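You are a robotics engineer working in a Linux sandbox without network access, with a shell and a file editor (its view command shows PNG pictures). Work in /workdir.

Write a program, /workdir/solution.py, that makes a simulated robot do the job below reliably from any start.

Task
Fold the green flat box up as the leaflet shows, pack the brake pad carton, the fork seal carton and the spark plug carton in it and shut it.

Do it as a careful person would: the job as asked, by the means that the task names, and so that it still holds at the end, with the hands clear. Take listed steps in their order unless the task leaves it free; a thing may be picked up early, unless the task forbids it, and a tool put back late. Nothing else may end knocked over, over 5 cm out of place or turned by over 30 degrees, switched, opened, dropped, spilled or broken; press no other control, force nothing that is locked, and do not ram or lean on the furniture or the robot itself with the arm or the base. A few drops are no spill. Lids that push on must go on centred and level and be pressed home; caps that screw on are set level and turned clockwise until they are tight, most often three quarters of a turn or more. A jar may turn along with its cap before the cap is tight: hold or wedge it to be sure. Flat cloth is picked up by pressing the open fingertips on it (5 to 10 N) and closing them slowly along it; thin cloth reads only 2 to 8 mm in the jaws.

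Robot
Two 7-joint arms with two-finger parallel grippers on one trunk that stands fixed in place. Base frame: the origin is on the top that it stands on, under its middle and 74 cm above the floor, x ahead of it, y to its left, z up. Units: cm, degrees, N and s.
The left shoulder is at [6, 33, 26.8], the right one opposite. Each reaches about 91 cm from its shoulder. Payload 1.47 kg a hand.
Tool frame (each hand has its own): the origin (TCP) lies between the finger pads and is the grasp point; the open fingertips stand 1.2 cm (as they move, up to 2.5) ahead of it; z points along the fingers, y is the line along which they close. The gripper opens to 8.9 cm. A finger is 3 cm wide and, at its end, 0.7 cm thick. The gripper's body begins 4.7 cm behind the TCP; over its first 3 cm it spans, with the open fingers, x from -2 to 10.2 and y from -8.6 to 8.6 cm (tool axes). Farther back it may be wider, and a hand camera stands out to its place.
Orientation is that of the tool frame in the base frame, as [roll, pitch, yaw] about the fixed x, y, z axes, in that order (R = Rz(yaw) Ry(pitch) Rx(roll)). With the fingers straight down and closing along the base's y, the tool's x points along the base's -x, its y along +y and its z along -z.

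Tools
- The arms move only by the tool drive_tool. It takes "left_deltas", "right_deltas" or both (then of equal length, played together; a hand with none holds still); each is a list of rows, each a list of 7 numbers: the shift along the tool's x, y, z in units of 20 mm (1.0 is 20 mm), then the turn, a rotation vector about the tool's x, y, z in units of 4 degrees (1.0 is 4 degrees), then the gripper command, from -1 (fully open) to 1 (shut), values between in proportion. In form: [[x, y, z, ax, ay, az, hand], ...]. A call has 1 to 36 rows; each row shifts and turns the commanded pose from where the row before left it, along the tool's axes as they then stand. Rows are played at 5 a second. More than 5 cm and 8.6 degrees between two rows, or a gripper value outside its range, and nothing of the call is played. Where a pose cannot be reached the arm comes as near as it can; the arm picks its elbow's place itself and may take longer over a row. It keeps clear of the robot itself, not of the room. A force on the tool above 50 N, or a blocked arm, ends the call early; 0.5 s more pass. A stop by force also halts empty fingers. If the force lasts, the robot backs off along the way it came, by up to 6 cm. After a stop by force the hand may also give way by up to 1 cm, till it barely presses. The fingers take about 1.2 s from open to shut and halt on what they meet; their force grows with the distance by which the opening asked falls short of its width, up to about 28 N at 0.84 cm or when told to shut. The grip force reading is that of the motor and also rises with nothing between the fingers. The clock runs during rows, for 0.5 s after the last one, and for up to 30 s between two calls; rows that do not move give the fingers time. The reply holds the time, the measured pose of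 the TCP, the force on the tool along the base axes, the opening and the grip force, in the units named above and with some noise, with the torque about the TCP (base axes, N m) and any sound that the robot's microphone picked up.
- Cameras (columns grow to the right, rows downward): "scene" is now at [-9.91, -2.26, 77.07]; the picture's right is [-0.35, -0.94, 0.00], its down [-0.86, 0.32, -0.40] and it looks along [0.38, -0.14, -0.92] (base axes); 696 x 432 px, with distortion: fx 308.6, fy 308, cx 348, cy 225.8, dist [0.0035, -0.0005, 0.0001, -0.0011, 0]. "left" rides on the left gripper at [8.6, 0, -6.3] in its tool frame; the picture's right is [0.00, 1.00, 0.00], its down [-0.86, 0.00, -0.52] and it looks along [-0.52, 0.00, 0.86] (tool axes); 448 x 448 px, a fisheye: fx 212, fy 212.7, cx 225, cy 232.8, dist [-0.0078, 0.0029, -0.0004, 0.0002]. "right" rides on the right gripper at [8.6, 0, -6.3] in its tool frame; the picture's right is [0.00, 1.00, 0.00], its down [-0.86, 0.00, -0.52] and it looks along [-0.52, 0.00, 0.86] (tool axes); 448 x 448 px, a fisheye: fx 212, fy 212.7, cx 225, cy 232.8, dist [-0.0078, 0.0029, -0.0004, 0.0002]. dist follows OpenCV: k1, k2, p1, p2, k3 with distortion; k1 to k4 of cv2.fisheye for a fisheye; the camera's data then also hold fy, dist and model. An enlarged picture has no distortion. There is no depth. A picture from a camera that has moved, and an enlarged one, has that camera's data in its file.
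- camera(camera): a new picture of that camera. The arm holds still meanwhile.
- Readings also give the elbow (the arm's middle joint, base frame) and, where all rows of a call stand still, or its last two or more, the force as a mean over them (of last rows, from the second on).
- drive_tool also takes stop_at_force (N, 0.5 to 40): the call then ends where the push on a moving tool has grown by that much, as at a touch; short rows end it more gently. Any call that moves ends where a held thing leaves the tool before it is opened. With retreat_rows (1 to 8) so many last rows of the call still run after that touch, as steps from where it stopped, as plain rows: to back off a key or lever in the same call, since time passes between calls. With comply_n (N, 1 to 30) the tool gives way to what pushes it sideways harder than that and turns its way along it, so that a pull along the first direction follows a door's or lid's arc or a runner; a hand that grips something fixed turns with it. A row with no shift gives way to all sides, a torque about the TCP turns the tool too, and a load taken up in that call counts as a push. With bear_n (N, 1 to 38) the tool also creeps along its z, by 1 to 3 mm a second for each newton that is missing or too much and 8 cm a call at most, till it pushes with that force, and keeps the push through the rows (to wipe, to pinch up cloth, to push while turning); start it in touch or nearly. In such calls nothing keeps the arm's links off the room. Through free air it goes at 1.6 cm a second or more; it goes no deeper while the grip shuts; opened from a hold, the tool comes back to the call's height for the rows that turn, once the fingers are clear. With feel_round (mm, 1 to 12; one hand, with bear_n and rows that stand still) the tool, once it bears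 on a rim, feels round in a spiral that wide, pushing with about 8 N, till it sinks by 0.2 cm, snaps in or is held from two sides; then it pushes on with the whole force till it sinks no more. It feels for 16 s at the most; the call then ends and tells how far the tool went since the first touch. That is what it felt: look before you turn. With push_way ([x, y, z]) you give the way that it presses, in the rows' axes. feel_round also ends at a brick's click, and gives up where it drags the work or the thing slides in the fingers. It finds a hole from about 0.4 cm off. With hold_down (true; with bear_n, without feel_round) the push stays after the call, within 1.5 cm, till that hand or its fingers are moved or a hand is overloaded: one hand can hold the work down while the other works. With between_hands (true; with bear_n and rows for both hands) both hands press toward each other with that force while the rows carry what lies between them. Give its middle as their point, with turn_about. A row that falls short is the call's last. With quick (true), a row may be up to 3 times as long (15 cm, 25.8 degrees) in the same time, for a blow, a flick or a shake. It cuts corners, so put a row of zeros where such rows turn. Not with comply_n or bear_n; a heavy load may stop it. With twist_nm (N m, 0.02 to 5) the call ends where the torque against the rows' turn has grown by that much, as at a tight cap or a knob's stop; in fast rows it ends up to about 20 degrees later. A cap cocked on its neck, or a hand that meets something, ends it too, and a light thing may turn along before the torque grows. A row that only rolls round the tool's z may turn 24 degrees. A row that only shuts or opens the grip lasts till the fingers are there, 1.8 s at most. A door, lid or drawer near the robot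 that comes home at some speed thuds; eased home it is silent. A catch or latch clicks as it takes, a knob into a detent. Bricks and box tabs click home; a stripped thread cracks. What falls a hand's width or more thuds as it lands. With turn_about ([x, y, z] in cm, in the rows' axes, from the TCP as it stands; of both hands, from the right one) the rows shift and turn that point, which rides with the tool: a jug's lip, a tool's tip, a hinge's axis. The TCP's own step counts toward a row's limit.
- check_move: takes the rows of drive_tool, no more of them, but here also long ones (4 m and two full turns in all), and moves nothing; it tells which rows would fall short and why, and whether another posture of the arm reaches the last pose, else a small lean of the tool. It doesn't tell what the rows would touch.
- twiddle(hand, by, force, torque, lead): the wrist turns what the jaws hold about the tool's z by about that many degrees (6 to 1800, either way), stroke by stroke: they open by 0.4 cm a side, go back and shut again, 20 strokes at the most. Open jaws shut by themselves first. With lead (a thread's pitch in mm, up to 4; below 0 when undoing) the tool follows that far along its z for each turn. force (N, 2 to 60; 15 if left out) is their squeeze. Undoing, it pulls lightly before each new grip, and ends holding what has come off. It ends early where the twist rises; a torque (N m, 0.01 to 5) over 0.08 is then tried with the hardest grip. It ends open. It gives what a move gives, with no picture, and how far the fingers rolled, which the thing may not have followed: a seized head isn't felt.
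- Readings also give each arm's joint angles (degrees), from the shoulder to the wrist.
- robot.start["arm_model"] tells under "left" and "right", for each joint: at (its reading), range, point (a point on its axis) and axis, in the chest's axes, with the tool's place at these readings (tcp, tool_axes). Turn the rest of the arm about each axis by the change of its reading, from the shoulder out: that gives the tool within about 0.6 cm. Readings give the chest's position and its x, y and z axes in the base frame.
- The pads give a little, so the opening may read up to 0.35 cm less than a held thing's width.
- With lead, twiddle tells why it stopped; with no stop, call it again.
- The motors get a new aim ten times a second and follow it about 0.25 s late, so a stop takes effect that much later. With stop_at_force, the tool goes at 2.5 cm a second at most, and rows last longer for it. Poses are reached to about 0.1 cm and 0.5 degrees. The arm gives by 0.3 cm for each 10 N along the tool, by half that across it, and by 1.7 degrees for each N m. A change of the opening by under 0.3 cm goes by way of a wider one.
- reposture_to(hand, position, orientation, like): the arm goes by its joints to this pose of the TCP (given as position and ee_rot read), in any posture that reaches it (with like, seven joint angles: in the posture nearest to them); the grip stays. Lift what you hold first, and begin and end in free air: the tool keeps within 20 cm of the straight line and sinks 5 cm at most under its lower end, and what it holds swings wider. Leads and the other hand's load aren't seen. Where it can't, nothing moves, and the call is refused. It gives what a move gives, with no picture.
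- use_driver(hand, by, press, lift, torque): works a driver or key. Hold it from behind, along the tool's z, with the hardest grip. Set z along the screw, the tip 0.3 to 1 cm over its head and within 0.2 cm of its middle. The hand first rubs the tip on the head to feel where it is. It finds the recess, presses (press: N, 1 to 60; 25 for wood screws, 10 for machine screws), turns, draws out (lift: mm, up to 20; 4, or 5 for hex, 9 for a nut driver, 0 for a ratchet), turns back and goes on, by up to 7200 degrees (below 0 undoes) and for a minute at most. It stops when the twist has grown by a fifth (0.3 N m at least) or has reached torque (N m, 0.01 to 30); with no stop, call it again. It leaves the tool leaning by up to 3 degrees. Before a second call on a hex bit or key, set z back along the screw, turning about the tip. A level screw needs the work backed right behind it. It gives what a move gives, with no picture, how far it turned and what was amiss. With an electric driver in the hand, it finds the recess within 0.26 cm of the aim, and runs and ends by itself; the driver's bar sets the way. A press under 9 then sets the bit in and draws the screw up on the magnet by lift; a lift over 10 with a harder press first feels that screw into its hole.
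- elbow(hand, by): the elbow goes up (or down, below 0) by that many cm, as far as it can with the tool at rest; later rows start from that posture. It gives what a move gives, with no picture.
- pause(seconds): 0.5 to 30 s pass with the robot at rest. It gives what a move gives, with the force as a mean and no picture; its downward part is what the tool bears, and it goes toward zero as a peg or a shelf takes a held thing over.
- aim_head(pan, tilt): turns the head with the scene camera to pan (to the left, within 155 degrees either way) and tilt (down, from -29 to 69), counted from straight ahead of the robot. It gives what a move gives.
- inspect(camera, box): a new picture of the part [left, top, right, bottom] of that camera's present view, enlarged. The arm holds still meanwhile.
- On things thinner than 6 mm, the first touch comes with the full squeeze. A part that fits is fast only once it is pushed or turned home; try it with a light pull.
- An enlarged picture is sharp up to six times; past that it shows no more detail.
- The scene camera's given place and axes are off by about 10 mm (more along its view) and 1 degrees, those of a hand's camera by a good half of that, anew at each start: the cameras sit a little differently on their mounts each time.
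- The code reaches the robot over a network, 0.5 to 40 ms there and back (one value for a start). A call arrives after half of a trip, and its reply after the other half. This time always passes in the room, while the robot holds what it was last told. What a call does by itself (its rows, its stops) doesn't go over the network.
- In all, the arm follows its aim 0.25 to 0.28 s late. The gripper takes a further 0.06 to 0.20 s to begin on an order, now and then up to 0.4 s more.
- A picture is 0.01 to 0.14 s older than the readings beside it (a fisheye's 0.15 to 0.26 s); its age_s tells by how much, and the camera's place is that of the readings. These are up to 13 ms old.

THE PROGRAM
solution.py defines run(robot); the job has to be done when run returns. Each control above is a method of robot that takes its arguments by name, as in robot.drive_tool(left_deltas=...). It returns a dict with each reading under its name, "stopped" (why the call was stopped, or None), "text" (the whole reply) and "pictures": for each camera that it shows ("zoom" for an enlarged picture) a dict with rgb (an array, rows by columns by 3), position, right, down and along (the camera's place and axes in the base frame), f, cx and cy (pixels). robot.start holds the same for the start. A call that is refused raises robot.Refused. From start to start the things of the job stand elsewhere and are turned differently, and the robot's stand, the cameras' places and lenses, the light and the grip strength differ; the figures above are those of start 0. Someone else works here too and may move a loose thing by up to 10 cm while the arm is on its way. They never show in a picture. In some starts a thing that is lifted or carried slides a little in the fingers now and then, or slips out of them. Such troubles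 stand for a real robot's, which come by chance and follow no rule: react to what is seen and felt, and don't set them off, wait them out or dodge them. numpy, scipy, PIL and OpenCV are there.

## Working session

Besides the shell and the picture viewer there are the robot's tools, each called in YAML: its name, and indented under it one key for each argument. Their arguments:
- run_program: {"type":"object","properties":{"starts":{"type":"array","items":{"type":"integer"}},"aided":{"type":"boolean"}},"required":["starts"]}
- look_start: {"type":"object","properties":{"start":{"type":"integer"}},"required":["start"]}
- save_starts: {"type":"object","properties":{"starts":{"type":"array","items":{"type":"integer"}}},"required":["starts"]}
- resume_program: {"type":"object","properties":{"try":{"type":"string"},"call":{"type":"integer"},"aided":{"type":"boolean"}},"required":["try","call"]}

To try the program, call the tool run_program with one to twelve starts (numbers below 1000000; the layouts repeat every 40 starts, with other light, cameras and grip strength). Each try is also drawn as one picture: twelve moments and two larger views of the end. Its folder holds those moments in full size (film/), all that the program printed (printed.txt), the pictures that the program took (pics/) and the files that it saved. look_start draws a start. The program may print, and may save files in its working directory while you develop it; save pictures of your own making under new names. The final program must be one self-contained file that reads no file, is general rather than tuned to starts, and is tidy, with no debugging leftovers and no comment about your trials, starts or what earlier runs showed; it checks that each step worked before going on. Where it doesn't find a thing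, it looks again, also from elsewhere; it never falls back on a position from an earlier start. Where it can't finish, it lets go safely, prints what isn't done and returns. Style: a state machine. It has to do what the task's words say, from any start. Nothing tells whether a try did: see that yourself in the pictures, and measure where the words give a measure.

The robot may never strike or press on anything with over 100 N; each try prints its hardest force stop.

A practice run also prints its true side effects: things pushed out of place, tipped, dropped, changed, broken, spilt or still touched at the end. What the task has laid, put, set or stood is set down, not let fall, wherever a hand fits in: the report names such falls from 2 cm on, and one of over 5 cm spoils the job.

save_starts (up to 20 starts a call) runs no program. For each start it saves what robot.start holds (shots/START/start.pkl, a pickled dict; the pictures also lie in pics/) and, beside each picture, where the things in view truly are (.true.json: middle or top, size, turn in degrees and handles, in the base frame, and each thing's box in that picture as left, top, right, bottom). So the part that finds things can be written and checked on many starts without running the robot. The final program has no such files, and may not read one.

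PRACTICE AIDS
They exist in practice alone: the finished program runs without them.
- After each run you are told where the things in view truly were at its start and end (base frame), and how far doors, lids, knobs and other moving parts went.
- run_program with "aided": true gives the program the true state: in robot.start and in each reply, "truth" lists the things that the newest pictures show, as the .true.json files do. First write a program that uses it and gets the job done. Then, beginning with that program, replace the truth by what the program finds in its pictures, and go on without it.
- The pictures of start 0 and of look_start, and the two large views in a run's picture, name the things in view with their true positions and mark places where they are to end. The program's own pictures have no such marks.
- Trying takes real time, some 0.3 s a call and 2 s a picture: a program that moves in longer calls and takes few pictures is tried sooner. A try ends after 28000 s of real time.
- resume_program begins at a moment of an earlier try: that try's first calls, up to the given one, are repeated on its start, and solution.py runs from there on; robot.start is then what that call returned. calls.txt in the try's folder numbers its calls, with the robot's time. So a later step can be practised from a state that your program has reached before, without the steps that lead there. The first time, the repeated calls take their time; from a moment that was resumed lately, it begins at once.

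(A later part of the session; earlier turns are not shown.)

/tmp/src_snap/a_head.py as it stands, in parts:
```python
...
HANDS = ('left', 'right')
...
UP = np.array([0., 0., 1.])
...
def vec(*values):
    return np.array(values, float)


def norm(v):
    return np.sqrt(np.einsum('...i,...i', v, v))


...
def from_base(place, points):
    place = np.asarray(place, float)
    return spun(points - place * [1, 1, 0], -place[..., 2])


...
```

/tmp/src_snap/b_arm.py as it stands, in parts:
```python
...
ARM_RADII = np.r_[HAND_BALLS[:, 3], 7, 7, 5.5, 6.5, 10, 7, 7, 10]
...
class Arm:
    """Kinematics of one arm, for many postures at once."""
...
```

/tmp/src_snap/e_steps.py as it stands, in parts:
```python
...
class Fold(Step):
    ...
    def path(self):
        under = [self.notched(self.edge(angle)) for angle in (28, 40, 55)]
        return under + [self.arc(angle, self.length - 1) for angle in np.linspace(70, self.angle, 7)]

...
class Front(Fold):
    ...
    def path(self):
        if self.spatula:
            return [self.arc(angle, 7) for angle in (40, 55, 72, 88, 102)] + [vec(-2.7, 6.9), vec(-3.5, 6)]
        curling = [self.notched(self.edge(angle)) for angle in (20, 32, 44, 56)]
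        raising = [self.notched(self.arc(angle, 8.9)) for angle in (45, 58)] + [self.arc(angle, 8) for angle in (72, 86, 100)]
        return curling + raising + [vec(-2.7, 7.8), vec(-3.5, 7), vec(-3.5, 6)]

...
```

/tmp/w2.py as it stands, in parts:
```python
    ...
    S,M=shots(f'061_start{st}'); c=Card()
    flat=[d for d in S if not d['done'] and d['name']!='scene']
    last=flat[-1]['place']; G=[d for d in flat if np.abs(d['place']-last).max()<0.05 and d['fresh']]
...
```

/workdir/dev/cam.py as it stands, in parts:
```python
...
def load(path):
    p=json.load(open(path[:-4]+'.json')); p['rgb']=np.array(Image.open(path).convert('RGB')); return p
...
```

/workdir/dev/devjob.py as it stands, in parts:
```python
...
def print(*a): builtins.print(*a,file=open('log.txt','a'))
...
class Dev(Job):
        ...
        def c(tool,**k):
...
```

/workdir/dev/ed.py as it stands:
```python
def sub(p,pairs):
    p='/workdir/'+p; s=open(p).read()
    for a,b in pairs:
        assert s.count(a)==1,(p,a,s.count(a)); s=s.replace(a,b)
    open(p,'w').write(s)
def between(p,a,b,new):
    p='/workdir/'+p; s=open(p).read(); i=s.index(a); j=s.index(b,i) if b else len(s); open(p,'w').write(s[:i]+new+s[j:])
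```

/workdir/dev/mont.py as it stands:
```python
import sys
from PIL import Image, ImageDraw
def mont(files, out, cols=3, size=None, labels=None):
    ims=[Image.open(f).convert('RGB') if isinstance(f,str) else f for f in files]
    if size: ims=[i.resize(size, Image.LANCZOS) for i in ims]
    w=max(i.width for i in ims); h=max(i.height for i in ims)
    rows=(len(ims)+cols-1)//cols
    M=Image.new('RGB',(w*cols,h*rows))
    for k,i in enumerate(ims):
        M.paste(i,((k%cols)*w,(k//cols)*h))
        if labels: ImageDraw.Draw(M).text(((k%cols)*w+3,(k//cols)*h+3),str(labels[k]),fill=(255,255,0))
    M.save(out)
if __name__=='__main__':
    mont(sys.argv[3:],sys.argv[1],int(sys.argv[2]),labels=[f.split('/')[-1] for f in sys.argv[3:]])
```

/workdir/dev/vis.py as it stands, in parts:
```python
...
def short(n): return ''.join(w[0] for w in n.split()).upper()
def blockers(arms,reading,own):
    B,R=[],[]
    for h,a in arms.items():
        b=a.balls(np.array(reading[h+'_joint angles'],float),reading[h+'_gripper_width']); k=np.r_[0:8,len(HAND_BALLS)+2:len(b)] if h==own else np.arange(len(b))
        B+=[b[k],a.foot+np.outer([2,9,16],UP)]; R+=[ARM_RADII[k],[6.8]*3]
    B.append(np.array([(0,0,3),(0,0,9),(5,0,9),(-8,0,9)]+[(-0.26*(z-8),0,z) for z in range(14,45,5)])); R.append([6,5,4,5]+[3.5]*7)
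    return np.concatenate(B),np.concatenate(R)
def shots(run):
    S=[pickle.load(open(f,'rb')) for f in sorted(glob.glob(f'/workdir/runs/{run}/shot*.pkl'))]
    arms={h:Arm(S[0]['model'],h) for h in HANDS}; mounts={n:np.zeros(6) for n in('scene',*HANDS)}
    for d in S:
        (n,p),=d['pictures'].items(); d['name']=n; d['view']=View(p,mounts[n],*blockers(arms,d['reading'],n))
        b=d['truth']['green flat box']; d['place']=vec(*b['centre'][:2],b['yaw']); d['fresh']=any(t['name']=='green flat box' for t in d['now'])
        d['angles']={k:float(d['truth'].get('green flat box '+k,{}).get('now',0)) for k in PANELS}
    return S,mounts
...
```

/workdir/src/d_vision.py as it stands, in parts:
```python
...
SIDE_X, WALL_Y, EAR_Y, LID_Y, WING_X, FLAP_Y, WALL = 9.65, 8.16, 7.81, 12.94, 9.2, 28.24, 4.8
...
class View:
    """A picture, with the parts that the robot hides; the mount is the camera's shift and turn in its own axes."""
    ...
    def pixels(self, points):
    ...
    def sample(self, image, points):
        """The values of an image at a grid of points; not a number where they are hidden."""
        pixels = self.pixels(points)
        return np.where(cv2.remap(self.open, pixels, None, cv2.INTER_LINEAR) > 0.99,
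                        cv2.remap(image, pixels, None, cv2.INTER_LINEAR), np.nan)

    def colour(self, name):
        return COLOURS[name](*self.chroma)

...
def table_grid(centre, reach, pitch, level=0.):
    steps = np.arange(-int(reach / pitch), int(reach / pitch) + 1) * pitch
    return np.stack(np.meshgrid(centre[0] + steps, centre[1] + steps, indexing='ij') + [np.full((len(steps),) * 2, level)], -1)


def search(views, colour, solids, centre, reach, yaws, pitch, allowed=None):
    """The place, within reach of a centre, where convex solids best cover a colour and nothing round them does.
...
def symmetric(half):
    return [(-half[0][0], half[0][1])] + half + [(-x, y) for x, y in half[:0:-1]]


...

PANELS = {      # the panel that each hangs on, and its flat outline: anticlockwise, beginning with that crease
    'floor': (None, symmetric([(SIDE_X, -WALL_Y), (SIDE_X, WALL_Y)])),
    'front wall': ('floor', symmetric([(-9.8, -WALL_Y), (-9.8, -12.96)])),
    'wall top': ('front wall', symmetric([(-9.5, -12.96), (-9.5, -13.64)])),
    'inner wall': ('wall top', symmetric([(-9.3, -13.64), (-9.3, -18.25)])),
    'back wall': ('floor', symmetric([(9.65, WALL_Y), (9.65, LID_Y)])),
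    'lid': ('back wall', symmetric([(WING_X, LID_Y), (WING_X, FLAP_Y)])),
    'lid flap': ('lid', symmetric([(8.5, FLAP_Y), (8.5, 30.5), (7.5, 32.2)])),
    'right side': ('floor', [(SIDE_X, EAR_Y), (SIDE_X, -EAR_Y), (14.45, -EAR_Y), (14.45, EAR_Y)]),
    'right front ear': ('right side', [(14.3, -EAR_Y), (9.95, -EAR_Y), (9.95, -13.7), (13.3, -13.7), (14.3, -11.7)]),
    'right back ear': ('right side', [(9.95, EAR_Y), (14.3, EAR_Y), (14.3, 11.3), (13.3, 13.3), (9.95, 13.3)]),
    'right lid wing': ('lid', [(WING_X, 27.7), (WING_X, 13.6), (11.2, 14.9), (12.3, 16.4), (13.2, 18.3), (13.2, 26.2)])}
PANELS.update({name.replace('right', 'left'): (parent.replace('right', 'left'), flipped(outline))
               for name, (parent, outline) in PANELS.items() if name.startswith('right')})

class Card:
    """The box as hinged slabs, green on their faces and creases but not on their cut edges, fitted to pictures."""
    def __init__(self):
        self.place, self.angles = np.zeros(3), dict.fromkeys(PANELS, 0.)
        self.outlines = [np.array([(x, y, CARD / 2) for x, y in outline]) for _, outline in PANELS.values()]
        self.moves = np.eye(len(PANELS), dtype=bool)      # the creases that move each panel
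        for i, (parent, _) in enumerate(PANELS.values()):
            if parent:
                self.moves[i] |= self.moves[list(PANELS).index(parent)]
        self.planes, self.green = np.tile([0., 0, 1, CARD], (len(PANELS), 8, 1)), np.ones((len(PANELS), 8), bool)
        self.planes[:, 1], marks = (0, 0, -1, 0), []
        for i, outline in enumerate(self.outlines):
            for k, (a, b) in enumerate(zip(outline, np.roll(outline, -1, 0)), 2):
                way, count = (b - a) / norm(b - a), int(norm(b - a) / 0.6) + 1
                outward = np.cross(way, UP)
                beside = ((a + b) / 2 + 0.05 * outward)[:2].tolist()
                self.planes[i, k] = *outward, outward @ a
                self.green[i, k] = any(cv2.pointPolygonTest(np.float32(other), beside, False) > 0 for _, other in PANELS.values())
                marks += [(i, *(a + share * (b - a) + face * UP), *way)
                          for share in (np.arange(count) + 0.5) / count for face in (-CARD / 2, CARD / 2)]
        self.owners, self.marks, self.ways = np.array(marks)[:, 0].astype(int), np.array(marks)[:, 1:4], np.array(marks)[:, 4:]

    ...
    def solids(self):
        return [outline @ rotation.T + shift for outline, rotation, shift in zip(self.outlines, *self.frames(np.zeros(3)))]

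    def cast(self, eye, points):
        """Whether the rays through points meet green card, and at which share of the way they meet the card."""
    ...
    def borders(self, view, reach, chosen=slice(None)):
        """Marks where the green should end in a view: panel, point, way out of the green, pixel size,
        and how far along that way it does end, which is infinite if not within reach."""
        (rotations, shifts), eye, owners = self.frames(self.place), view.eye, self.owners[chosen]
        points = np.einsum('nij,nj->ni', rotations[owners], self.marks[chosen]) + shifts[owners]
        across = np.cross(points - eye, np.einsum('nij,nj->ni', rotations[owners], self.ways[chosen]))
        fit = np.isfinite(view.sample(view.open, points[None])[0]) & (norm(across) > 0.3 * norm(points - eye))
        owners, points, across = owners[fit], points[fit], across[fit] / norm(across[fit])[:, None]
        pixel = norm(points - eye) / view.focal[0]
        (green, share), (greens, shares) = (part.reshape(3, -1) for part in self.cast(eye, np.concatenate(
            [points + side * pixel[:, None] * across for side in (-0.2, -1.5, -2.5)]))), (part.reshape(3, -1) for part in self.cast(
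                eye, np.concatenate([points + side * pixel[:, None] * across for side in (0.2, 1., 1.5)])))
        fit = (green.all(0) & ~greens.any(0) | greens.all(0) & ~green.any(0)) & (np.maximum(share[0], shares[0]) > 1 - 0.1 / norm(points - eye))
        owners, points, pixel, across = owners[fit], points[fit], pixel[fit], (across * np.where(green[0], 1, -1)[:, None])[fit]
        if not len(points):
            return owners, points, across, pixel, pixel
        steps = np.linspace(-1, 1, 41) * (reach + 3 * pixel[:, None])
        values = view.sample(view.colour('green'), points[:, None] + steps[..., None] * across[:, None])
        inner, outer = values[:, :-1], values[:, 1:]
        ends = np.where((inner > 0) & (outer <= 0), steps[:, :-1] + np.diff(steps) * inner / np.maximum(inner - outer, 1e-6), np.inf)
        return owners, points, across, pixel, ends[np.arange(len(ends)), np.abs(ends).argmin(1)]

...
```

```bash
cd /workdir; sed -i "s/flat=\[d for d in S if not d\['done'\] and d\['name'\]!='scene'\]/flat=[d for d in S if max(map(abs,d['angles'].values()))<2 and d['name']!='scene']/" /tmp/w2.py; export OMP_NUM_THREADS=1 OPENBLAS_NUM_THREADS=1; python /tmp/w2.py
```

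```text
8 9 (np.float64(0.94416704493872), array([0.03, 0.03, 0.11])) [ 0.06 -0.02 -0.39] [ 37.2 -43.1 -42. ]
    [-0.11  0.01 -0.37  0.03 -0.41 -0.08] [-0.33  0.5  -0.98  0.29  0.34 -0.39]
48 9 (np.float64(0.9638327853452325), array([0.03, 0.03, 0.11])) [-0.12 -0.06 -0.09] [ 37.1 -43.1 -43. ]
    [-0.27 -0.15  0.4   0.02  0.2   0.49] [ 0.51 -0.22  0.    0.54 -0.06 -0.16]
88 9 (np.float64(0.9391498881431767), array([0.03, 0.03, 0.11])) [-0.09 -0.03 -0.32] [ 37.1 -43.  -42. ]
    [ 0.51  0.16 -0.92 -0.32 -0.41  0.03] [ 0.56 -0.49 -0.98 -0.12 -0.03 -0.5 ]
128 9 (np.float64(0.9220308250226654), array([0.03, 0.03, 0.11])) [ 0.09 -0.09  0.04] [ 37.3 -43.2 -42. ]
    [ 0.47  0.76 -0.7   0.54  0.91 -0.1 ] [ 0.68  0.16  0.94  0.38  0.38 -0.14]
33 9 (np.float64(0.8927021696252465), array([0.04, 0.02, 0.15])) [-0.06  0.01  0.1 ] [ 37.1 -43.3 -75. ]
    [ 0.04 -0.46 -0.76 -0.12  0.13 -0.11] [-0.56  0.39 -1.28 -0.17 -0.22 -0.34]
73 4 (np.float64(0.8136363636363636), array([0.09, 0.06, 0.34])) [-0.13 -0.17  0.12] [ 37.1 -43.9 -75. ]
    [ 0.13  0.88 -0.26 -0.32 -0.46 -0.28] [ 0.01  0.44 -0.05 -0.19 -0.23  0.02]
113 9 (np.float64(0.8964656964656965), array([0.04, 0.02, 0.14])) [ 0.05 -0.02 -0.17] [ 37.  -43.3 -75. ]
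    [ 0.14  0.27  0.29  0.48  0.11 -0.22] [-0.32 -0.18 -1.27 -0.05  0.03 -0.12]
153 3 (np.float64(0.9071207430340558), array([0.1 , 0.06, 0.38])) [-0.14  0.   -0.83] [ 36.6 -42.6 -72. ]
    [ 0.03  0.06  0.66  0.03  0.22 -0.15] [ 0.13  0.48  0.23 -0.09  0.76 -0.71]
back wall        (9.65, 8.16) (9.65, 12.94) 207 [0.02 0.06 0.05 0.08 0.05 0.03]
back wall        (9.65, 12.94) (-9.65, 12.94) 67 [0.11 0.11 0.16 0.1  0.23 0.16]
back wall        (-9.65, 12.94) (-9.65, 8.16) 270 [0.02 0.04 0.03 0.04 0.04 0.03]
front wall       (-9.8, -12.96) (9.8, -12.96) 65 [0.24 0.17 0.11 0.14 0.31 0.15]
inner wall       (-9.3, -13.64) (-9.3, -18.25) 363 [ 0.07  0.04 -0.   -0.06 -0.14 -0.2 ]
inner wall       (-9.3, -18.25) (9.3, -18.25) 683 [-0.03  0.26 -0.04 -0.05  0.08 -0.  ]
inner wall       (9.3, -18.25) (9.3, -13.64) 367 [-0.3  -0.21 -0.14 -0.1  -0.06 -0.02]
left back ear    (-9.95, 7.81) (-9.95, 13.3) 339 [-0.01  0.01  0.02  0.04  0.04  0.05]
left back ear    (-9.95, 13.3) (-13.3, 13.3) 320 [0.06 0.06 0.07 0.07 0.07 0.02]
left back ear    (-13.3, 13.3) (-14.3, 11.3) 198 [-0.04  0.01 -0.02 -0.   -0.05 -0.02]
left back ear    (-14.3, 11.3) (-14.3, 7.81) 376 [-0.08 -0.07 -0.06 -0.08 -0.07 -0.05]
left front ear   (-14.3, -7.81) (-14.3, -11.7) 419 [-0.03 -0.04 -0.03 -0.05 -0.06 -0.05]
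left front ear   (-14.3, -11.7) (-13.3, -13.7) 215 [-0.04 -0.02 -0.02 -0.04 -0.01 -0.03]
left front ear   (-13.3, -13.7) (-9.95, -13.7) 279 [ 0.03  0.06  0.06  0.07  0.05 -0.01]
left front ear   (-9.95, -13.7) (-9.95, -7.81) 52 [-0.09 -0.04  0.03 -0.12 -0.03 -0.01]
left lid wing    (-9.2, 27.7) (-13.2, 26.2) 160 [-0.03 -0.08 -0.12 -0.1  -0.13 -0.17]
left lid wing    (-13.2, 26.2) (-13.2, 18.3) 507 [-0.08 -0.05 -0.07 -0.05 -0.06 -0.05]
left lid wing    (-13.2, 18.3) (-12.3, 16.4) 182 [0.02 0.03 0.07 0.07 0.05 0.02]
left lid wing    (-12.3, 16.4) (-11.2, 14.9) 220 [0.02 0.06 0.08 0.06 0.08 0.1 ]
left lid wing    (-11.2, 14.9) (-9.2, 13.6) 231 [0.17 0.15 0.27 0.26 0.15 0.11]
left side        (-9.65, 7.81) (-14.45, 7.81) 28 [0.46 0.52 0.28 0.42 0.39 0.25]
left side        (-14.45, 7.81) (-14.45, -7.81) 1654 [-0.04 -0.02 -0.   -0.01 -0.01 -0.01]
lid              (9.2, 12.94) (9.2, 28.24) 81 [0.16 0.13 0.09 0.08 0.08 0.06]
lid              (9.2, 28.24) (-9.2, 28.24) 46 [0.08 0.06 0.1  0.09 0.11 0.09]
lid              (-9.2, 28.24) (-9.2, 12.94) 67 [0.05 0.02 0.08 0.1  0.05 0.15]
lid flap         (8.5, 28.24) (8.5, 30.5) 137 [ 0.08  0.19 -0.03 -0.14 -0.25 -0.25]
lid flap         (8.5, 30.5) (7.5, 32.2) 88 [-0.37 -0.34 -0.21 -0.07 -0.19 -0.06]
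lid flap         (7.5, 32.2) (-7.5, 32.2) 428 [0.04 0.05 0.02 0.02 0.05 0.04]
lid flap         (-7.5, 32.2) (-8.5, 30.5) 90 [-0.07 -0.15 -0.19 -0.32 -0.35 -0.42]
lid flap         (-8.5, 30.5) (-8.5, 28.24) 99 [-0.35 -0.29 -0.17 -0.03  0.14  0.2 ]
right back ear   (14.3, 7.81) (14.3, 11.3) 272 [-0.03 -0.05 -0.04 -0.02 -0.03 -0.03]
right back ear   (14.3, 11.3) (13.3, 13.3) 180 [-0.03  0.02 -0.01  0.05  0.   -0.05]
right back ear   (13.3, 13.3) (9.95, 13.3) 289 [0.01 0.05 0.05 0.05 0.03 0.02]
right back ear   (9.95, 13.3) (9.95, 7.81) 244 [-0.03  0.02  0.02 -0.01  0.    0.01]
right front ear  (9.95, -7.81) (9.95, -13.7) 36 [ 0.03  0.04 -0.07 -0.05  0.04  0.04]
right front ear  (9.95, -13.7) (13.3, -13.7) 186 [0.03 0.1  0.09 0.12 0.08 0.03]
right front ear  (13.3, -13.7) (14.3, -11.7) 96 [-0.04 -0.05 -0.04 -0.04 -0.05 -0.06]
right front ear  (14.3, -11.7) (14.3, -7.81) 234 [-0.1  -0.06 -0.07 -0.1  -0.1  -0.09]
right lid wing   (9.2, 13.6) (11.2, 14.9) 212 [0.16 0.22 0.3  0.28 0.21 0.13]
right lid wing   (11.2, 14.9) (12.3, 16.4) 200 [0.1  0.1  0.12 0.07 0.09 0.04]
right lid wing   (12.3, 16.4) (13.2, 18.3) 177 [0.07 0.07 0.06 0.06 0.08 0.03]
right lid wing   (13.2, 18.3) (13.2, 26.2) 444 [-0.02 -0.02 -0.03  0.02  0.01  0.01]
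right lid wing   (13.2, 26.2) (9.2, 27.7) 152 [-0.1  -0.18 -0.07 -0.1  -0.09 -0.04]
right side       (14.45, -7.81) (14.45, 7.81) 1115 [-0.04 -0.02 -0.03 -0.02 -0.02 -0.01]
right side       (14.45, 7.81) (9.65, 7.81) 19 [0.29 0.44 0.23 0.21 0.21 0.5 ]
wall top         (-9.5, -12.96) (-9.5, -13.64) 95 [ 0.02 -0.02  0.02 -0.08 -0.09 -0.08]
wall top         (9.5, -13.64) (9.5, -12.96) 77 [-0.04 -0.14 -0.18 -0.17  0.01 -0.04]
```

```bash
cd /workdir; python - <<'EOF'
import sys; sys.path.insert(0,'dev')
from ed import *
f='src/d_vision.py'
between(f,"PANELS = {","PANELS.update",'''PANELS = {      # the panel that each hangs on, and its flat outline: anticlockwise, beginning with that crease
    'floor': (None, symmetric([(SIDE_X, -WALL_Y), (SIDE_X, WALL_Y)])),
    'front wall': ('floor', symmetric([(-9.8, -WALL_Y), (-9.8, -12.96)])),
    'wall top': ('front wall', symmetric([(-9.4, -12.96), (-9.4, -13.64)])),
    'inner wall': ('wall top', symmetric([(-9.37, -13.64), (-9.05, -18.25)])),
    'back wall': ('floor', symmetric([(9.68, WALL_Y), (9.68, LID_Y)])),
    'lid': ('back wall', symmetric([(WING_X, LID_Y), (WING_X, FLAP_Y)])),
    'lid flap': ('lid', symmetric([(8.7, FLAP_Y), (7.4, 32.23)])),
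    'right side': ('floor', [(SIDE_X, EAR_Y), (SIDE_X, -EAR_Y), (14.44, -EAR_Y), (14.44, EAR_Y)]),
    'right front ear': ('right side', [(14.25, -EAR_Y), (9.95, -EAR_Y), (9.95, -13.76), (13.25, -13.76), (14.25, -11.7)]),
    'right back ear': ('right side', [(9.95, EAR_Y), (14.25, EAR_Y), (14.25, 11.35), (13.28, 13.35), (9.95, 13.35)]),
    'right lid wing': ('lid', [(WING_X, 27.65), (WING_X, 13.45), (10.3, 14), (11.3, 14.85), (12.36, 16.35), (13.18, 18.25),
                               (13.18, 26.05)])}
''')
between(f,"        (green, share), (greens, shares)","        if not len(points)",'''        beside = points + np.multiply.outer([-0.2, -1, -1.8, 0.2, 1, 1.8], pixel[:, None] * across)
        green, share = (part.reshape(2, 3, -1) for part in self.cast(eye, beside.reshape(-1, 3)))
        fit = (green.all(1) & ~green.any(1)[::-1]).any(0) & (share[:, 0].max(0) > 1 - 0.1 / norm(points - eye))
        owners, points, pixel, across = owners[fit], points[fit], pixel[fit], (across * (2 * green[0, 0, :, None] - 1))[fit]
''')
sub(f,[("(len(PANELS), 8, 1)), np.ones((len(PANELS), 8), bool)","(len(PANELS), 9, 1)), np.ones((len(PANELS), 9), bool)")])
t=open(f).read()+'''
    def gauge(self, views, name):
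        """Give a panel the angle that best explains the views; tells by how many marks it beats angles far from it."""
        angles, scores = np.arange(-36., 125, 6), []
        for angle in angles:
            self.angles[name] = angle or 1.
            miss = np.concatenate([self.borders(view, 0.2, self.owners == list(PANELS).index(name))[4] for view in views])
            scores.append(np.maximum(1 - (miss / 0.4) ** 2, -0.6).sum())
        self.angles[name] = angles[np.argmax(scores)] or 1.
        return max(scores) - np.max(np.array(scores)[np.abs(angles - self.angles[name]) > 20], initial=0)
'''
open(f,'w').write(t)
EOF
python - <<'EOF'
t=open('/workdir/dev/vis.py').read()
t=t.replace("        B+=[b[k],a.foot+np.outer([2,9,16],UP)]; R+=[ARM_RADII[k],[6.8]*3]","        B+=[b[k],2*b[:2]-b[2:4]*0.3-b[:2]*0.7,a.foot+np.outer([0,9,16],UP)]; R+=[ARM_RADII[k],[1.7,1.7],[7.2]*3]")
open('/workdir/dev/vis.py','w').write(t)
EOF
cat > /tmp/w3.py <<'EOF'
import sys; sys.path.insert(0,'/workdir/dev')
exec(open('/workdir/dev/vis.py').read())
rng=np.random.default_rng(0)
for st in sys.argv[1:]:
    S,M=shots(f'061_start{st}'); c=Card()
    flat=[k for k,d in enumerate(S) if max(map(abs,d['angles'].values()))<2 and d['name']!='scene']
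    k0=next(k for k in flat if [d['name'][0] for d in S[k:k+6]]==list('lllrrr'))
    c.place=S[k0]['place']+[.5,-.5,1]; q=c.fit([d['view'] for d in S[k0:k0+6]],mounts=[(M[h],[.5]*6) for h in HANDS]); print('START',st,q[0],c.place-S[k0]['place'])
    k=k0+6; groups=[]
    while k<len(S):
        n=2 if k+1<len(S) and S[k]['name']=='left' and S[k+1]['name']=='right' and S[k+1]['reading']['clock']-S[k]['reading']['clock']<0.6 else 1
        groups.append((k,S[k:k+n])); k+=n
    old=S[k0]['angles']
    for k,G in groups:
        if G[0]['name']=='scene': continue
        d=G[-1]; V=[g['view'] for g in G]; new=[n for n in PANELS if d['angles'][n]-old[n]>35]; old=d['angles']
        if d['angles']['back wall']>70: c.angles.update({'back wall':90,'lid':90,'lid flap':80})
        for n in new:
            c.angles[n]={'lid flap':60,'left lid wing':95,'right lid wing':95}.get(n,90 if 'wall' in n else 85)
            if 'side' in n: c.angles[n[:-4]+'front ear']=c.angles[n[:-4]+'back ear']=-15
        e0=rng.normal(size=3)*[.5,.5,1.5]; c.place=d['place']+e0
        t=time.time(); q=c.fit(V); g=''
        for n in new:
            if 'wall' not in n and n!='lid' and d['angles']['back wall']<70: g+=f" {short(n)} margin {c.gauge(V,n):.0f} {c.angles[n]:.0f}/{d['angles'][n]:.0f}"; q=c.fit(V,reaches=(.5,.3,.2))
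        e=from_base(d['place'],c.place*[1,1,0])[:2]; ea={short(n):round(c.angles[n]-d['angles'][n]) for n in PANELS if abs(c.angles[n]-d['angles'][n])>5}
        print(k,len(G),len(d['done']),f"q{q[0]:.2f} n{len(c.last[0])}",q[1],'err',e,round(c.place[2]-d['place'][2],1),ea or '',g,'' if d['fresh'] else 'stale')
EOF
export OMP_NUM_THREADS=1 OPENBLAS_NUM_THREADS=1; time python /tmp/w3.py 88 33
```

```text
START 88 0.9758064516129032 [-0.06  0.02 -0.31]
16 2 0 q0.90 n374 [0.05 0.05 0.16] err [-0.06 -0.02] -0.4   
18 2 0 q0.96 n296 [0.08 0.09 0.26] err [-0.09 -0.12] -0.2   RS margin 57 84/86 
20 1 1 q0.93 n155 [0.11 0.1  0.29] err [-0.12 -0.04] -0.3   
21 1 1 q0.91 n132 [0.14 0.09 0.31] err [-0.04 -0.11] 0.1   
22 2 1 q0.93 n379 [0.06 0.04 0.16] err [-0.05 -0.06] -0.0   
24 2 1 q0.95 n391 [0.07 0.05 0.23] err [0.04 0.03] 0.3 {'LBE': -6}  LS margin 60 84/86 
26 2 2 q0.98 n407 [0.07 0.04 0.17] err [ 0.02 -0.02] 0.2   
28 2 2 q0.97 n215 [0.1  0.07 0.27] err [ 0.03 -0.07] -0.4   LFE margin 29 84/85 
30 2 3 q0.97 n613 [0.06 0.05 0.13] err [-0.08 -0.03] -0.2   
32 2 3 q0.97 n452 [0.07 0.05 0.16] err [-0.04 -0.02] -0.2   RFE margin 35 84/85 
34 2 4 q0.95 n536 [0.07 0.04 0.13] err [-0.06 -0.07] -0.2   
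36 2 4 q0.97 n388 [0.08 0.06 0.18] err [-0.03 -0.09] -0.2   RBE margin 35 84/84 
38 1 5 q0.96 n206 [0.08 0.1  0.29] err [ 0.01 -0.11] -0.3   
39 1 5 q0.95 n167 [0.1  0.08 0.31] err [-0.18 -0.02] -0.1   
40 2 5 q0.93 n384 [0.05 0.07 0.14] err [-0.07 -0.01] -0.0 {'RS': -5}  
42 2 5 q0.96 n395 [0.04 0.06 0.17] err [-0.1  -0.07] -0.1   LBE margin 39 84/84 
44 2 6 q0.96 n443 [0.04 0.05 0.15] err [-0.07 -0.02] -0.1   
46 2 6 q0.94 n196 [0.14 0.1  0.39] err [0.03 0.02] 0.3 {'LFE': -7}  
48 2 7 q0.97 n340 [0.08 0.05 0.23] err [-0.02 -0.04] 0.2 {'LFE': -7}  
50 2 7 q0.95 n341 [0.08 0.05 0.25] err [-0.02  0.04] -0.3 {'LFE': -7}  LLW margin 72 96/95 
52 1 8 q0.93 n216 [0.12 0.09 0.44] err [ 0.02 -0.05] 0.1 {'LFE': -7, 'LLW': -7}  
53 1 8 q0.89 n161 [0.11 0.12 0.49] err [-0.03 -0.07] 0.1 {'LFE': -7, 'LLW': -8}  
54 2 8 q0.96 n362 [0.06 0.09 0.26] err [-0.03 -0.08] 0.0 {'LFE': -7}  
56 2 8 q0.94 n228 [0.11 0.15 0.38] err [-0.1  -0.05] 0.2 {'LFE': -7}  RLW margin 81 96/96 
58 2 9 q0.95 n255 [0.11 0.11 0.29] err [-0.14 -0.04] -0.3 {'LFE': -7}  LF margin 59 60/61 
60 1 10 q0.93 n163 [0.12 0.11 0.35] err [-0.02 -0.02] -0.4 {'LFE': -6}  
61 1 10 q0.92 n118 [0.23 0.2  0.51] err [ 0.   -0.12] -0.6 {'LFE': -6}  
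62 1 10 q0.29 n2 [0.68 0.39 3.07] err [ 0.28 -0.25] -1.5 {'LFE': -6}  
63 1 10 q0.00 n0 [1. 1. 4.] err [ 0.07 -0.71] 0.9 {'LFE': -6}  
64 1 10 q0.88 n67 [0.13 0.2  0.98] err [-0.12  0.02] 0.4 {'LFE': -6}  
65 1 10 q0.71 n16 [0.59 0.85 3.08] err [-0.58  0.19] -0.8 {'LFE': -6}  
66 2 11 q0.86 n324 [0.07 0.09 0.28] err [-0.03  0.08] 0.0   
73 2 11 q0.89 n335 [0.07 0.09 0.38] err [-0.    0.06] 0.3 {'L': -7, 'RBE': -8, 'LBE': -6, 'LLW': 6}  
START 33 0.9582071471835252 [-0.04  0.01  0.21]
16 2 0 q0.91 n456 [0.06 0.03 0.13] err [-0.07  0.03] 0.1   
18 2 0 q0.92 n391 [0.07 0.06 0.22] err [-0.02  0.04] 0.0   LS margin 60 84/87 
20 2 1 q0.88 n405 [0.07 0.05 0.18] err [ 0.01 -0.06] -0.1   
22 2 1 q0.97 n353 [0.08 0.09 0.26] err [ 0.   -0.12] -0.0   RS margin 64 84/86 
24 2 2 q0.93 n398 [0.08 0.06 0.2 ] err [ 0.01 -0.05] -0.2   RFE margin 25 84/83 
26 1 3 q0.96 n213 [0.09 0.08 0.24] err [-0.   -0.07] -0.0   
27 1 3 q0.97 n200 [0.08 0.08 0.23] err [ 0.08 -0.01] 0.3   
28 2 3 q0.93 n466 [0.07 0.06 0.18] err [0.11 0.01] 0.5   
30 2 3 q0.93 n360 [0.07 0.07 0.23] err [0.06 0.03] 0.4   LFE margin 36 84/84 
32 2 4 q0.93 n428 [0.09 0.08 0.22] err [-0.01  0.06] 0.5   
34 2 4 q0.96 n347 [0.08 0.07 0.2 ] err [0.17 0.08] 0.6   LBE margin 32 84/82 
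36 2 5 q0.97 n484 [0.07 0.05 0.14] err [ 0.05 -0.02] 0.5   
38 2 5 q0.95 n458 [0.07 0.05 0.16] err [ 0.02 -0.15] 0.5   RBE margin 33 84/86 
40 2 6 q0.95 n409 [0.05 0.05 0.16] err [0.01 0.04] 0.4   
42 2 6 q0.90 n206 [0.08 0.13 0.4 ] err [0.18 0.02] 0.5 {'WT': 8, 'IW': -7, 'RFE': -6, 'RBE': -5, 'LFE': -5}  
44 1 7 q0.89 n164 [0.08 0.15 0.39] err [0.03 0.24] -0.3 {'WT': 8, 'IW': -7, 'RFE': -6}  
45 1 7 q0.87 n139 [0.06 0.16 0.39] err [0.11 0.26] 0.1 {'WT': 8, 'IW': -7, 'RFE': -7}  
46 2 7 q0.96 n370 [0.04 0.1  0.25] err [-0.06  0.1 ] 0.2 {'WT': 8, 'IW': -7, 'RFE': -7}  
48 2 7 q0.88 n323 [0.04 0.12 0.29] err [-0.09  0.06] 0.5 {'WT': 8, 'IW': -7, 'RFE': -7}  LLW margin 63 102/97 
50 2 8 q0.94 n385 [0.05 0.09 0.27] err [ 0.12 -0.01] 0.4 {'WT': 8, 'IW': -7, 'RFE': -7}  
52 2 8 q0.95 n308 [0.05 0.12 0.29] err [ 0.14 -0.02] 0.6 {'WT': 8, 'IW': -7, 'RFE': -7}  RLW margin 86 96/94 
54 1 9 q0.87 n178 [0.17 0.16 0.39] err [-0.07  0.08] 0.4 {'WT': 8, 'IW': -7, 'RFE': -7}  
55 1 9 q0.84 n167 [0.15 0.2  0.37] err [ 0.04 -0.05] 0.1 {'WT': 8, 'IW': -7, 'RFE': -7}  
56 2 9 q0.91 n389 [0.07 0.04 0.24] err [ 0.   -0.05] 0.3 {'WT': 8, 'IW': -7, 'RFE': -7, 'LLW': -7}  
58 2 9 q0.85 n317 [0.1  0.1  0.27] err [-0.04 -0.08] 0.6 {'WT': 8, 'IW': -7, 'RFE': -7, 'LS': 5}  LF margin 58 66/63 
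60 1 10 q0.93 n158 [0.09 0.07 0.63] err [-0.09 -0.22] 0.3 {'WT': 8, 'IW': -7, 'RFE': -7, 'LS': 8}  
61 1 10 q0.94 n72 [0.14 0.11 0.94] err [-0.19  0.11] 0.1 {'WT': 8, 'IW': -7, 'RFE': -7, 'LS': 6}  
62 1 10 q0.29 n2 [0.59 0.57 3.04] err [0.05 0.63] 1.2 {'WT': 8, 'IW': -7, 'RFE': -7, 'LS': 6}  
63 1 10 q0.00 n0 [1. 1. 4.] err [0.08 0.23] 0.8 {'WT': 8, 'IW': -7, 'RFE': -7, 'LS': 6}  
64 1 10 q0.93 n62 [0.28 0.19 1.59] err [-0.05  0.05] 0.4 {'WT': 8, 'IW': -7, 'RFE': -7, 'LS': 6}  
65 1 10 q0.80 n20 [0.48 0.43 3.21] err [0.37 0.59] -2.0 {'WT': 8, 'IW': -7, 'RFE': -7, 'LS': 6}  
66 1 10 q0.00 n0 [1. 1. 4.] err [-0.54 -0.02] -0.4 {'WT': 8, 'IW': -7, 'RFE': -7, 'LS': 6}  
67 2 11 q0.96 n346 [0.09 0.06 0.3 ] err [-0.06  0.18] 0.3 {'WT': 8, 'IW': -7, 'RFE': -6, 'LLW': -10}  
74 2 11 q0.80 n345 [0.07 0.06 0.4 ] err [-0.09  0.12] 0.0 {'WT': 8, 'IW': -6, 'L': -6, 'LF': -8, 'RFE': -5, 'RBE': -6, 'LS': 6, 'LBE': -9}  stale
real	0m42.683s
user	0m37.247s
sys	0m5.487s
```

```bash
cd /workdir; cat >> dev/vis.py <<'EOF'
def survey(i):
    import truth
    pics,T,st=pickle.load(open(f'/workdir/runs/062_start{i}/survey.pkl','rb')); arms={h:Arm(st,h) for h in HANDS}; M={n:np.zeros(6) for n in('scene',*HANDS)}
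    V=[View(p,M[p['name']],*blockers(arms,st,p['name'])) for p in pics]
    return V,M,T,arms,st
SURVEYS=(0,23,1,5,33,20,7,9,16,31,27,12)
CART={'brake pad carton':('red',(7.8,5,2.2)),'fork seal carton':('blue',(5,5,2.)),'spark plug carton':('yellow',(8.8,2.5,2.3))}
def cuboid(size): return np.array(list(itertools.product((-.5,.5),(-.5,.5),(0,1))))*size
def at(t): return vec(*t['centre'][:2],t['yaw'])
EOF
cat > /tmp/w4.py <<'EOF'
import sys; sys.path.insert(0,'/workdir/dev')
exec(open('/workdir/dev/vis.py').read())
for i in SURVEYS:
    V,M,T,arms,st=survey(i); c=Card(); t=time.time(); Vs=[v for v in V if not v.fisheye]
    p,shown,agreed=search(Vs,'green',c.solids(),vec(25,0),90,np.arange(-180,180,5.),1.); tp=at(T['green flat box']); t1=time.time()-t
    c.place=p; q=c.fit(V,doubt=(2,2,5),mounts=[(M['scene'],[1]*6)]+[(M[h],[.5]*6) for h in HANDS],reaches=(2.5,2,1.6,1.2,.8,.5,.3))
    print(i,f'{t1:.1f}s',p-tp,f'{shown:.2f} {agreed:.2f} fit {q[0]:.2f}',q[1],c.place-tp,M['scene'],f'{time.time()-t:.1f}s')
    for n,(col,size) in CART.items():
        t=time.time(); p,shown,agreed=search(Vs,col,[cuboid(size)],vec(25,0),90,np.arange(0,180,30.),.6)
        p2,s2,a2=search(Vs,col,[cuboid(size)],p,3,np.arange(0,180,4.),.2); e=p2-at(T[n]); s=90 if col=='blue' else 180; e[2]=(e[2]+s/2)%s-s/2
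        print('    ',col,f'{shown:.2f} {agreed:.2f} | {s2:.2f} {a2:.2f}',e,f'{time.time()-t:.1f}s')
EOF
export OMP_NUM_THREADS=1 OPENBLAS_NUM_THREADS=1; time python /tmp/w4.py
```

```text
Traceback (most recent call last):
  File "/tmp/w4.py", line 5, in <module>
    p,shown,agreed=search(Vs,'green',c.solids(),vec(25,0),90,np.arange(-180,180,5.),1.); tp=at(T['green flat box']); t1=time.time()-t
                   ~~~~~~^^^^^^^^^^^^^^^^^^^^^^^^^^^^^^^^^^^^^^^^^^^^^^^^^^^^^^^^^^^^^^
  File "<string>", line 304, in search
  File "<string>", line 296, in table_grid
TypeError: can only concatenate tuple (not "list") to tuple

real	0m1.178s
user	0m0.867s
sys	0m0.284s
```

```bash
cd /workdir; python - <<'EOF'
import sys; sys.path.insert(0,'dev')
from ed import *
sub('src/d_vision.py',[("    return np.stack(np.meshgrid(centre[0] + steps, centre[1] + steps, indexing='ij') + [np.full((len(steps),) * 2, level)], -1)","    return np.stack(np.broadcast_arrays(centre[0] + steps[:, None], centre[1] + steps, level), -1)")])
EOF
export OMP_NUM_THREADS=1 OPENBLAS_NUM_THREADS=1; time python /tmp/w4.py
```

```text
0 1.5s [ 2.3  0.  -2. ] 0.89 0.97 fit 0.96 [0.22 0.23 0.28] [0.02 0.06 0.41] [ 0.05  0.45  3.24 -0.27 -0.19 -0.26] 3.6s
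     red 1.00 0.93 | 1.00 0.95 [0.1 0.  5. ] 0.4s
     blue 1.00 0.94 | 1.00 0.98 [0.2 0.1 3. ] 0.5s
     yellow 1.00 0.97 | 1.00 0.94 [ 0.3 -0.2  2. ] 0.4s
23 1.6s [ 0.6 -0.6 -1. ] 0.84 0.91 fit 0.95 [0.23 0.23 0.27] [-0.04 -0.17  0.23] [-0.19  0.38 -0.08 -0.17 -0.02 -0.7 ] 3.5s
     red 1.00 0.95 | 1.00 0.97 [ 0.1 -0.2 -1. ] 0.5s
     blue 1.00 0.93 | 1.00 0.98 [ 0.1 -0.3  2. ] 0.4s
     yellow 1.00 0.92 | 1.00 0.96 [ 0.2 -0.2 -4. ] 0.4s
1 1.5s [-1.5  0.3  4. ] 0.59 0.93 fit 0.97 [0.36 0.37 0.36] [-0.13  0.17 -0.3 ] [ 0.2   0.3  -0.3   1.41 -0.58  0.39] 2.7s
     red 0.05 0.91 | 0.10 0.92 [-26.   42.9  69. ] 0.4s
     blue 1.00 0.94 | 1.00 0.97 [ 0.1  0.1 -2. ] 0.4s
     yellow 1.00 0.86 | 1.00 0.94 [0.2 0.1 4. ] 0.4s
5 1.4s [1.1 0.3 2. ] 0.70 0.94 fit 0.97 [0.37 0.36 0.35] [-0.06 -0.22  0.6 ] [ 0.2   0.13 -1.14 -0.18  0.43  0.11] 3.0s
     red 1.00 0.91 | 1.00 0.95 [-0.1 -0.1 -7. ] 0.4s
     blue 1.00 0.75 | 1.00 0.81 [ 0.8  1.  38. ] 0.4s
     yellow 1.00 0.87 | 1.00 0.94 [ 0.1  0.  -3. ] 0.3s
33 1.2s [-2.3  1.9  0. ] 0.70 0.91 fit 0.93 [0.4  0.4  0.39] [-0.4   0.31  0.48] [ 0.06 -0.51 -0.04  0.53  0.35 -0.52] 2.6s
     red 1.00 0.93 | 1.00 0.97 [-0.1  0.1 -4. ] 0.4s
     blue 1.00 0.94 | 1.00 0.99 [-0.1  0.1 -4. ] 0.4s
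     yellow 1.00 0.74 | 1.00 0.79 [  0.7   1.3 -23. ] 0.4s
20 1.3s [ 0.  -2.7  3. ] 0.55 0.87 fit 0.98 [0.38 0.39 0.39] [-0.51 -0.08  0.5 ] [-0.43 -0.05 -1.07  0.53 -1.59  1.23] 2.6s
     red 1.00 0.92 | 1.00 0.92 [-0.5 -0.2  3. ] 0.5s
     blue 1.00 0.93 | 1.00 0.93 [-0.4 -0.2 10. ] 0.4s
     yellow 1.00 0.67 | 1.00 0.72 [-17.3  41.5   5. ] 0.4s
7 1.6s [2.3 0.5 1. ] 0.65 0.87 fit 0.98 [0.29 0.26 0.29] [ 0.52 -0.3  -0.63] [ 0.06  0.3   1.22 -0.66  0.03 -0.37] 2.9s
     red 1.00 0.93 | 1.00 0.95 [ 0.6 -0.3 -3. ] 0.4s
     blue 1.00 0.92 | 1.00 0.97 [ 0.2 -0.3  3. ] 0.4s
     yellow 1.00 0.97 | 1.00 0.98 [ 0.3 -0.4  1. ] 0.4s
9 1.6s [ 1.5 -0.3 -3. ] 0.42 0.66 fit 0.93 [0.25 0.24 0.33] [-0.06 -0.21 -0.33] [-0.58 -0.09 -0.63 -1.02 -0.34  0.69] 2.9s
     red 1.00 0.97 | 1.00 0.98 [-0.2  0.  -1. ] 0.4s
     blue 1.00 0.94 | 1.00 0.99 [ 0.  -0.1  0. ] 0.4s
     yellow 1.00 0.98 | 1.00 0.99 [ 0.  -0.1  0. ] 0.3s
16 1.4s [ 3.2 -0.5 -2. ] 0.89 0.95 fit 0.96 [0.16 0.24 0.27] [ 0.24 -0.18 -0.21] [-0.89 -0.06  0.66 -1.23  0.49 -0.69] 3.6s
     red 1.00 0.94 | 1.00 0.96 [ 0.3 -0.3 -5. ] 0.4s
     blue 0.66 0.92 | 0.60 0.98 [ 0.2 -0.2  6. ] 0.3s
     yellow 1.00 0.92 | 1.00 0.97 [ 0.  -0.2  2. ] 0.4s
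31 1.5s [0.6 2.1 3. ] 0.95 0.95 fit 0.99 [0.13 0.21 0.25] [ 0.17 -0.01  0.26] [ 0.58  0.11  1.82 -0.76  0.9  -0.19] 3.5s
     red 1.00 0.95 | 1.00 0.97 [ 0.2  0.  -3. ] 0.5s
     blue 1.00 0.91 | 1.00 0.98 [ 0.2 -0.2  2. ] 0.4s
     yellow 1.00 0.94 | 1.00 0.96 [ 0.3 -0.1 -3. ] 0.5s
27 1.6s [ 2.3  0.9 -1. ] 0.73 0.91 fit 0.97 [0.11 0.19 0.25] [-0.08 -0.07 -0.02] [ 0.59  0.82  0.11 -0.84  0.3  -0.64] 3.6s
     red 1.00 0.90 | 1.00 0.99 [0. 0. 2.] 0.5s
     blue 1.00 0.89 | 1.00 0.96 [ 0.  0. -4.] 0.4s
     yellow 1.00 0.97 | 1.00 0.97 [-0.1 -0.1 -1. ] 0.3s
12 1.5s [ 0.8  2.7 -1. ] 0.50 0.99 fit 0.95 [0.36 0.41 0.37] [-0.44 -0.27 -0.15] [ 0.25  0.12 -0.61 -0.69  0.63  0.91] 2.9s
     red 1.00 0.94 | 1.00 0.97 [ 0.  -0.2  0. ] 0.4s
     blue 0.78 0.97 | 0.78 0.98 [-0.1 -0.2 -1. ] 0.4s
     yellow 1.00 0.90 | 1.00 0.97 [-0.2 -0.1  0. ] 0.4s
real	0m54.501s
user	0m50.217s
sys	0m3.916s
```

```bash
cd /workdir; cat > /tmp/w5.py <<'EOF'
import sys; sys.path.insert(0,'/workdir/dev')
exec(open('/workdir/dev/vis.py').read())
ims=[];L=[]
for i,n,col,r in ((1,'brake pad carton','red',14),(5,'fork seal carton','blue',14),(33,'spark plug carton','yellow',14),(20,'spark plug carton','yellow',14),(9,'green flat box','green',45)):
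    V,M,T,arms,st=survey(i); Vs=[v for v in V if not v.fisheye]; g=table_grid(at(T[n]),r,r/120)
    Vs=sorted(Vs,key=lambda v:norm((v.pixels(at(T[n])*[1,1,0])-v.centre)/v.centre))[:2]
    for v in Vs:
        px=v.pixels(g); im=cv2.remap(v.picture['rgb'],px,None,cv2.INTER_CUBIC); lab=v.sample(v.colour(col),g)
        ims.append(Image.fromarray(im)); L.append(i); o=np.where(np.isnan(lab),128,(lab>0)*255).astype('u1'); ims.append(Image.fromarray(o).convert('RGB')); L.append('')
mont(ims,'view/a.png',8,labels=L)
EOF
export OMP_NUM_THREADS=1 OPENBLAS_NUM_THREADS=1; python /tmp/w5.py
```

```text
(no output)
```

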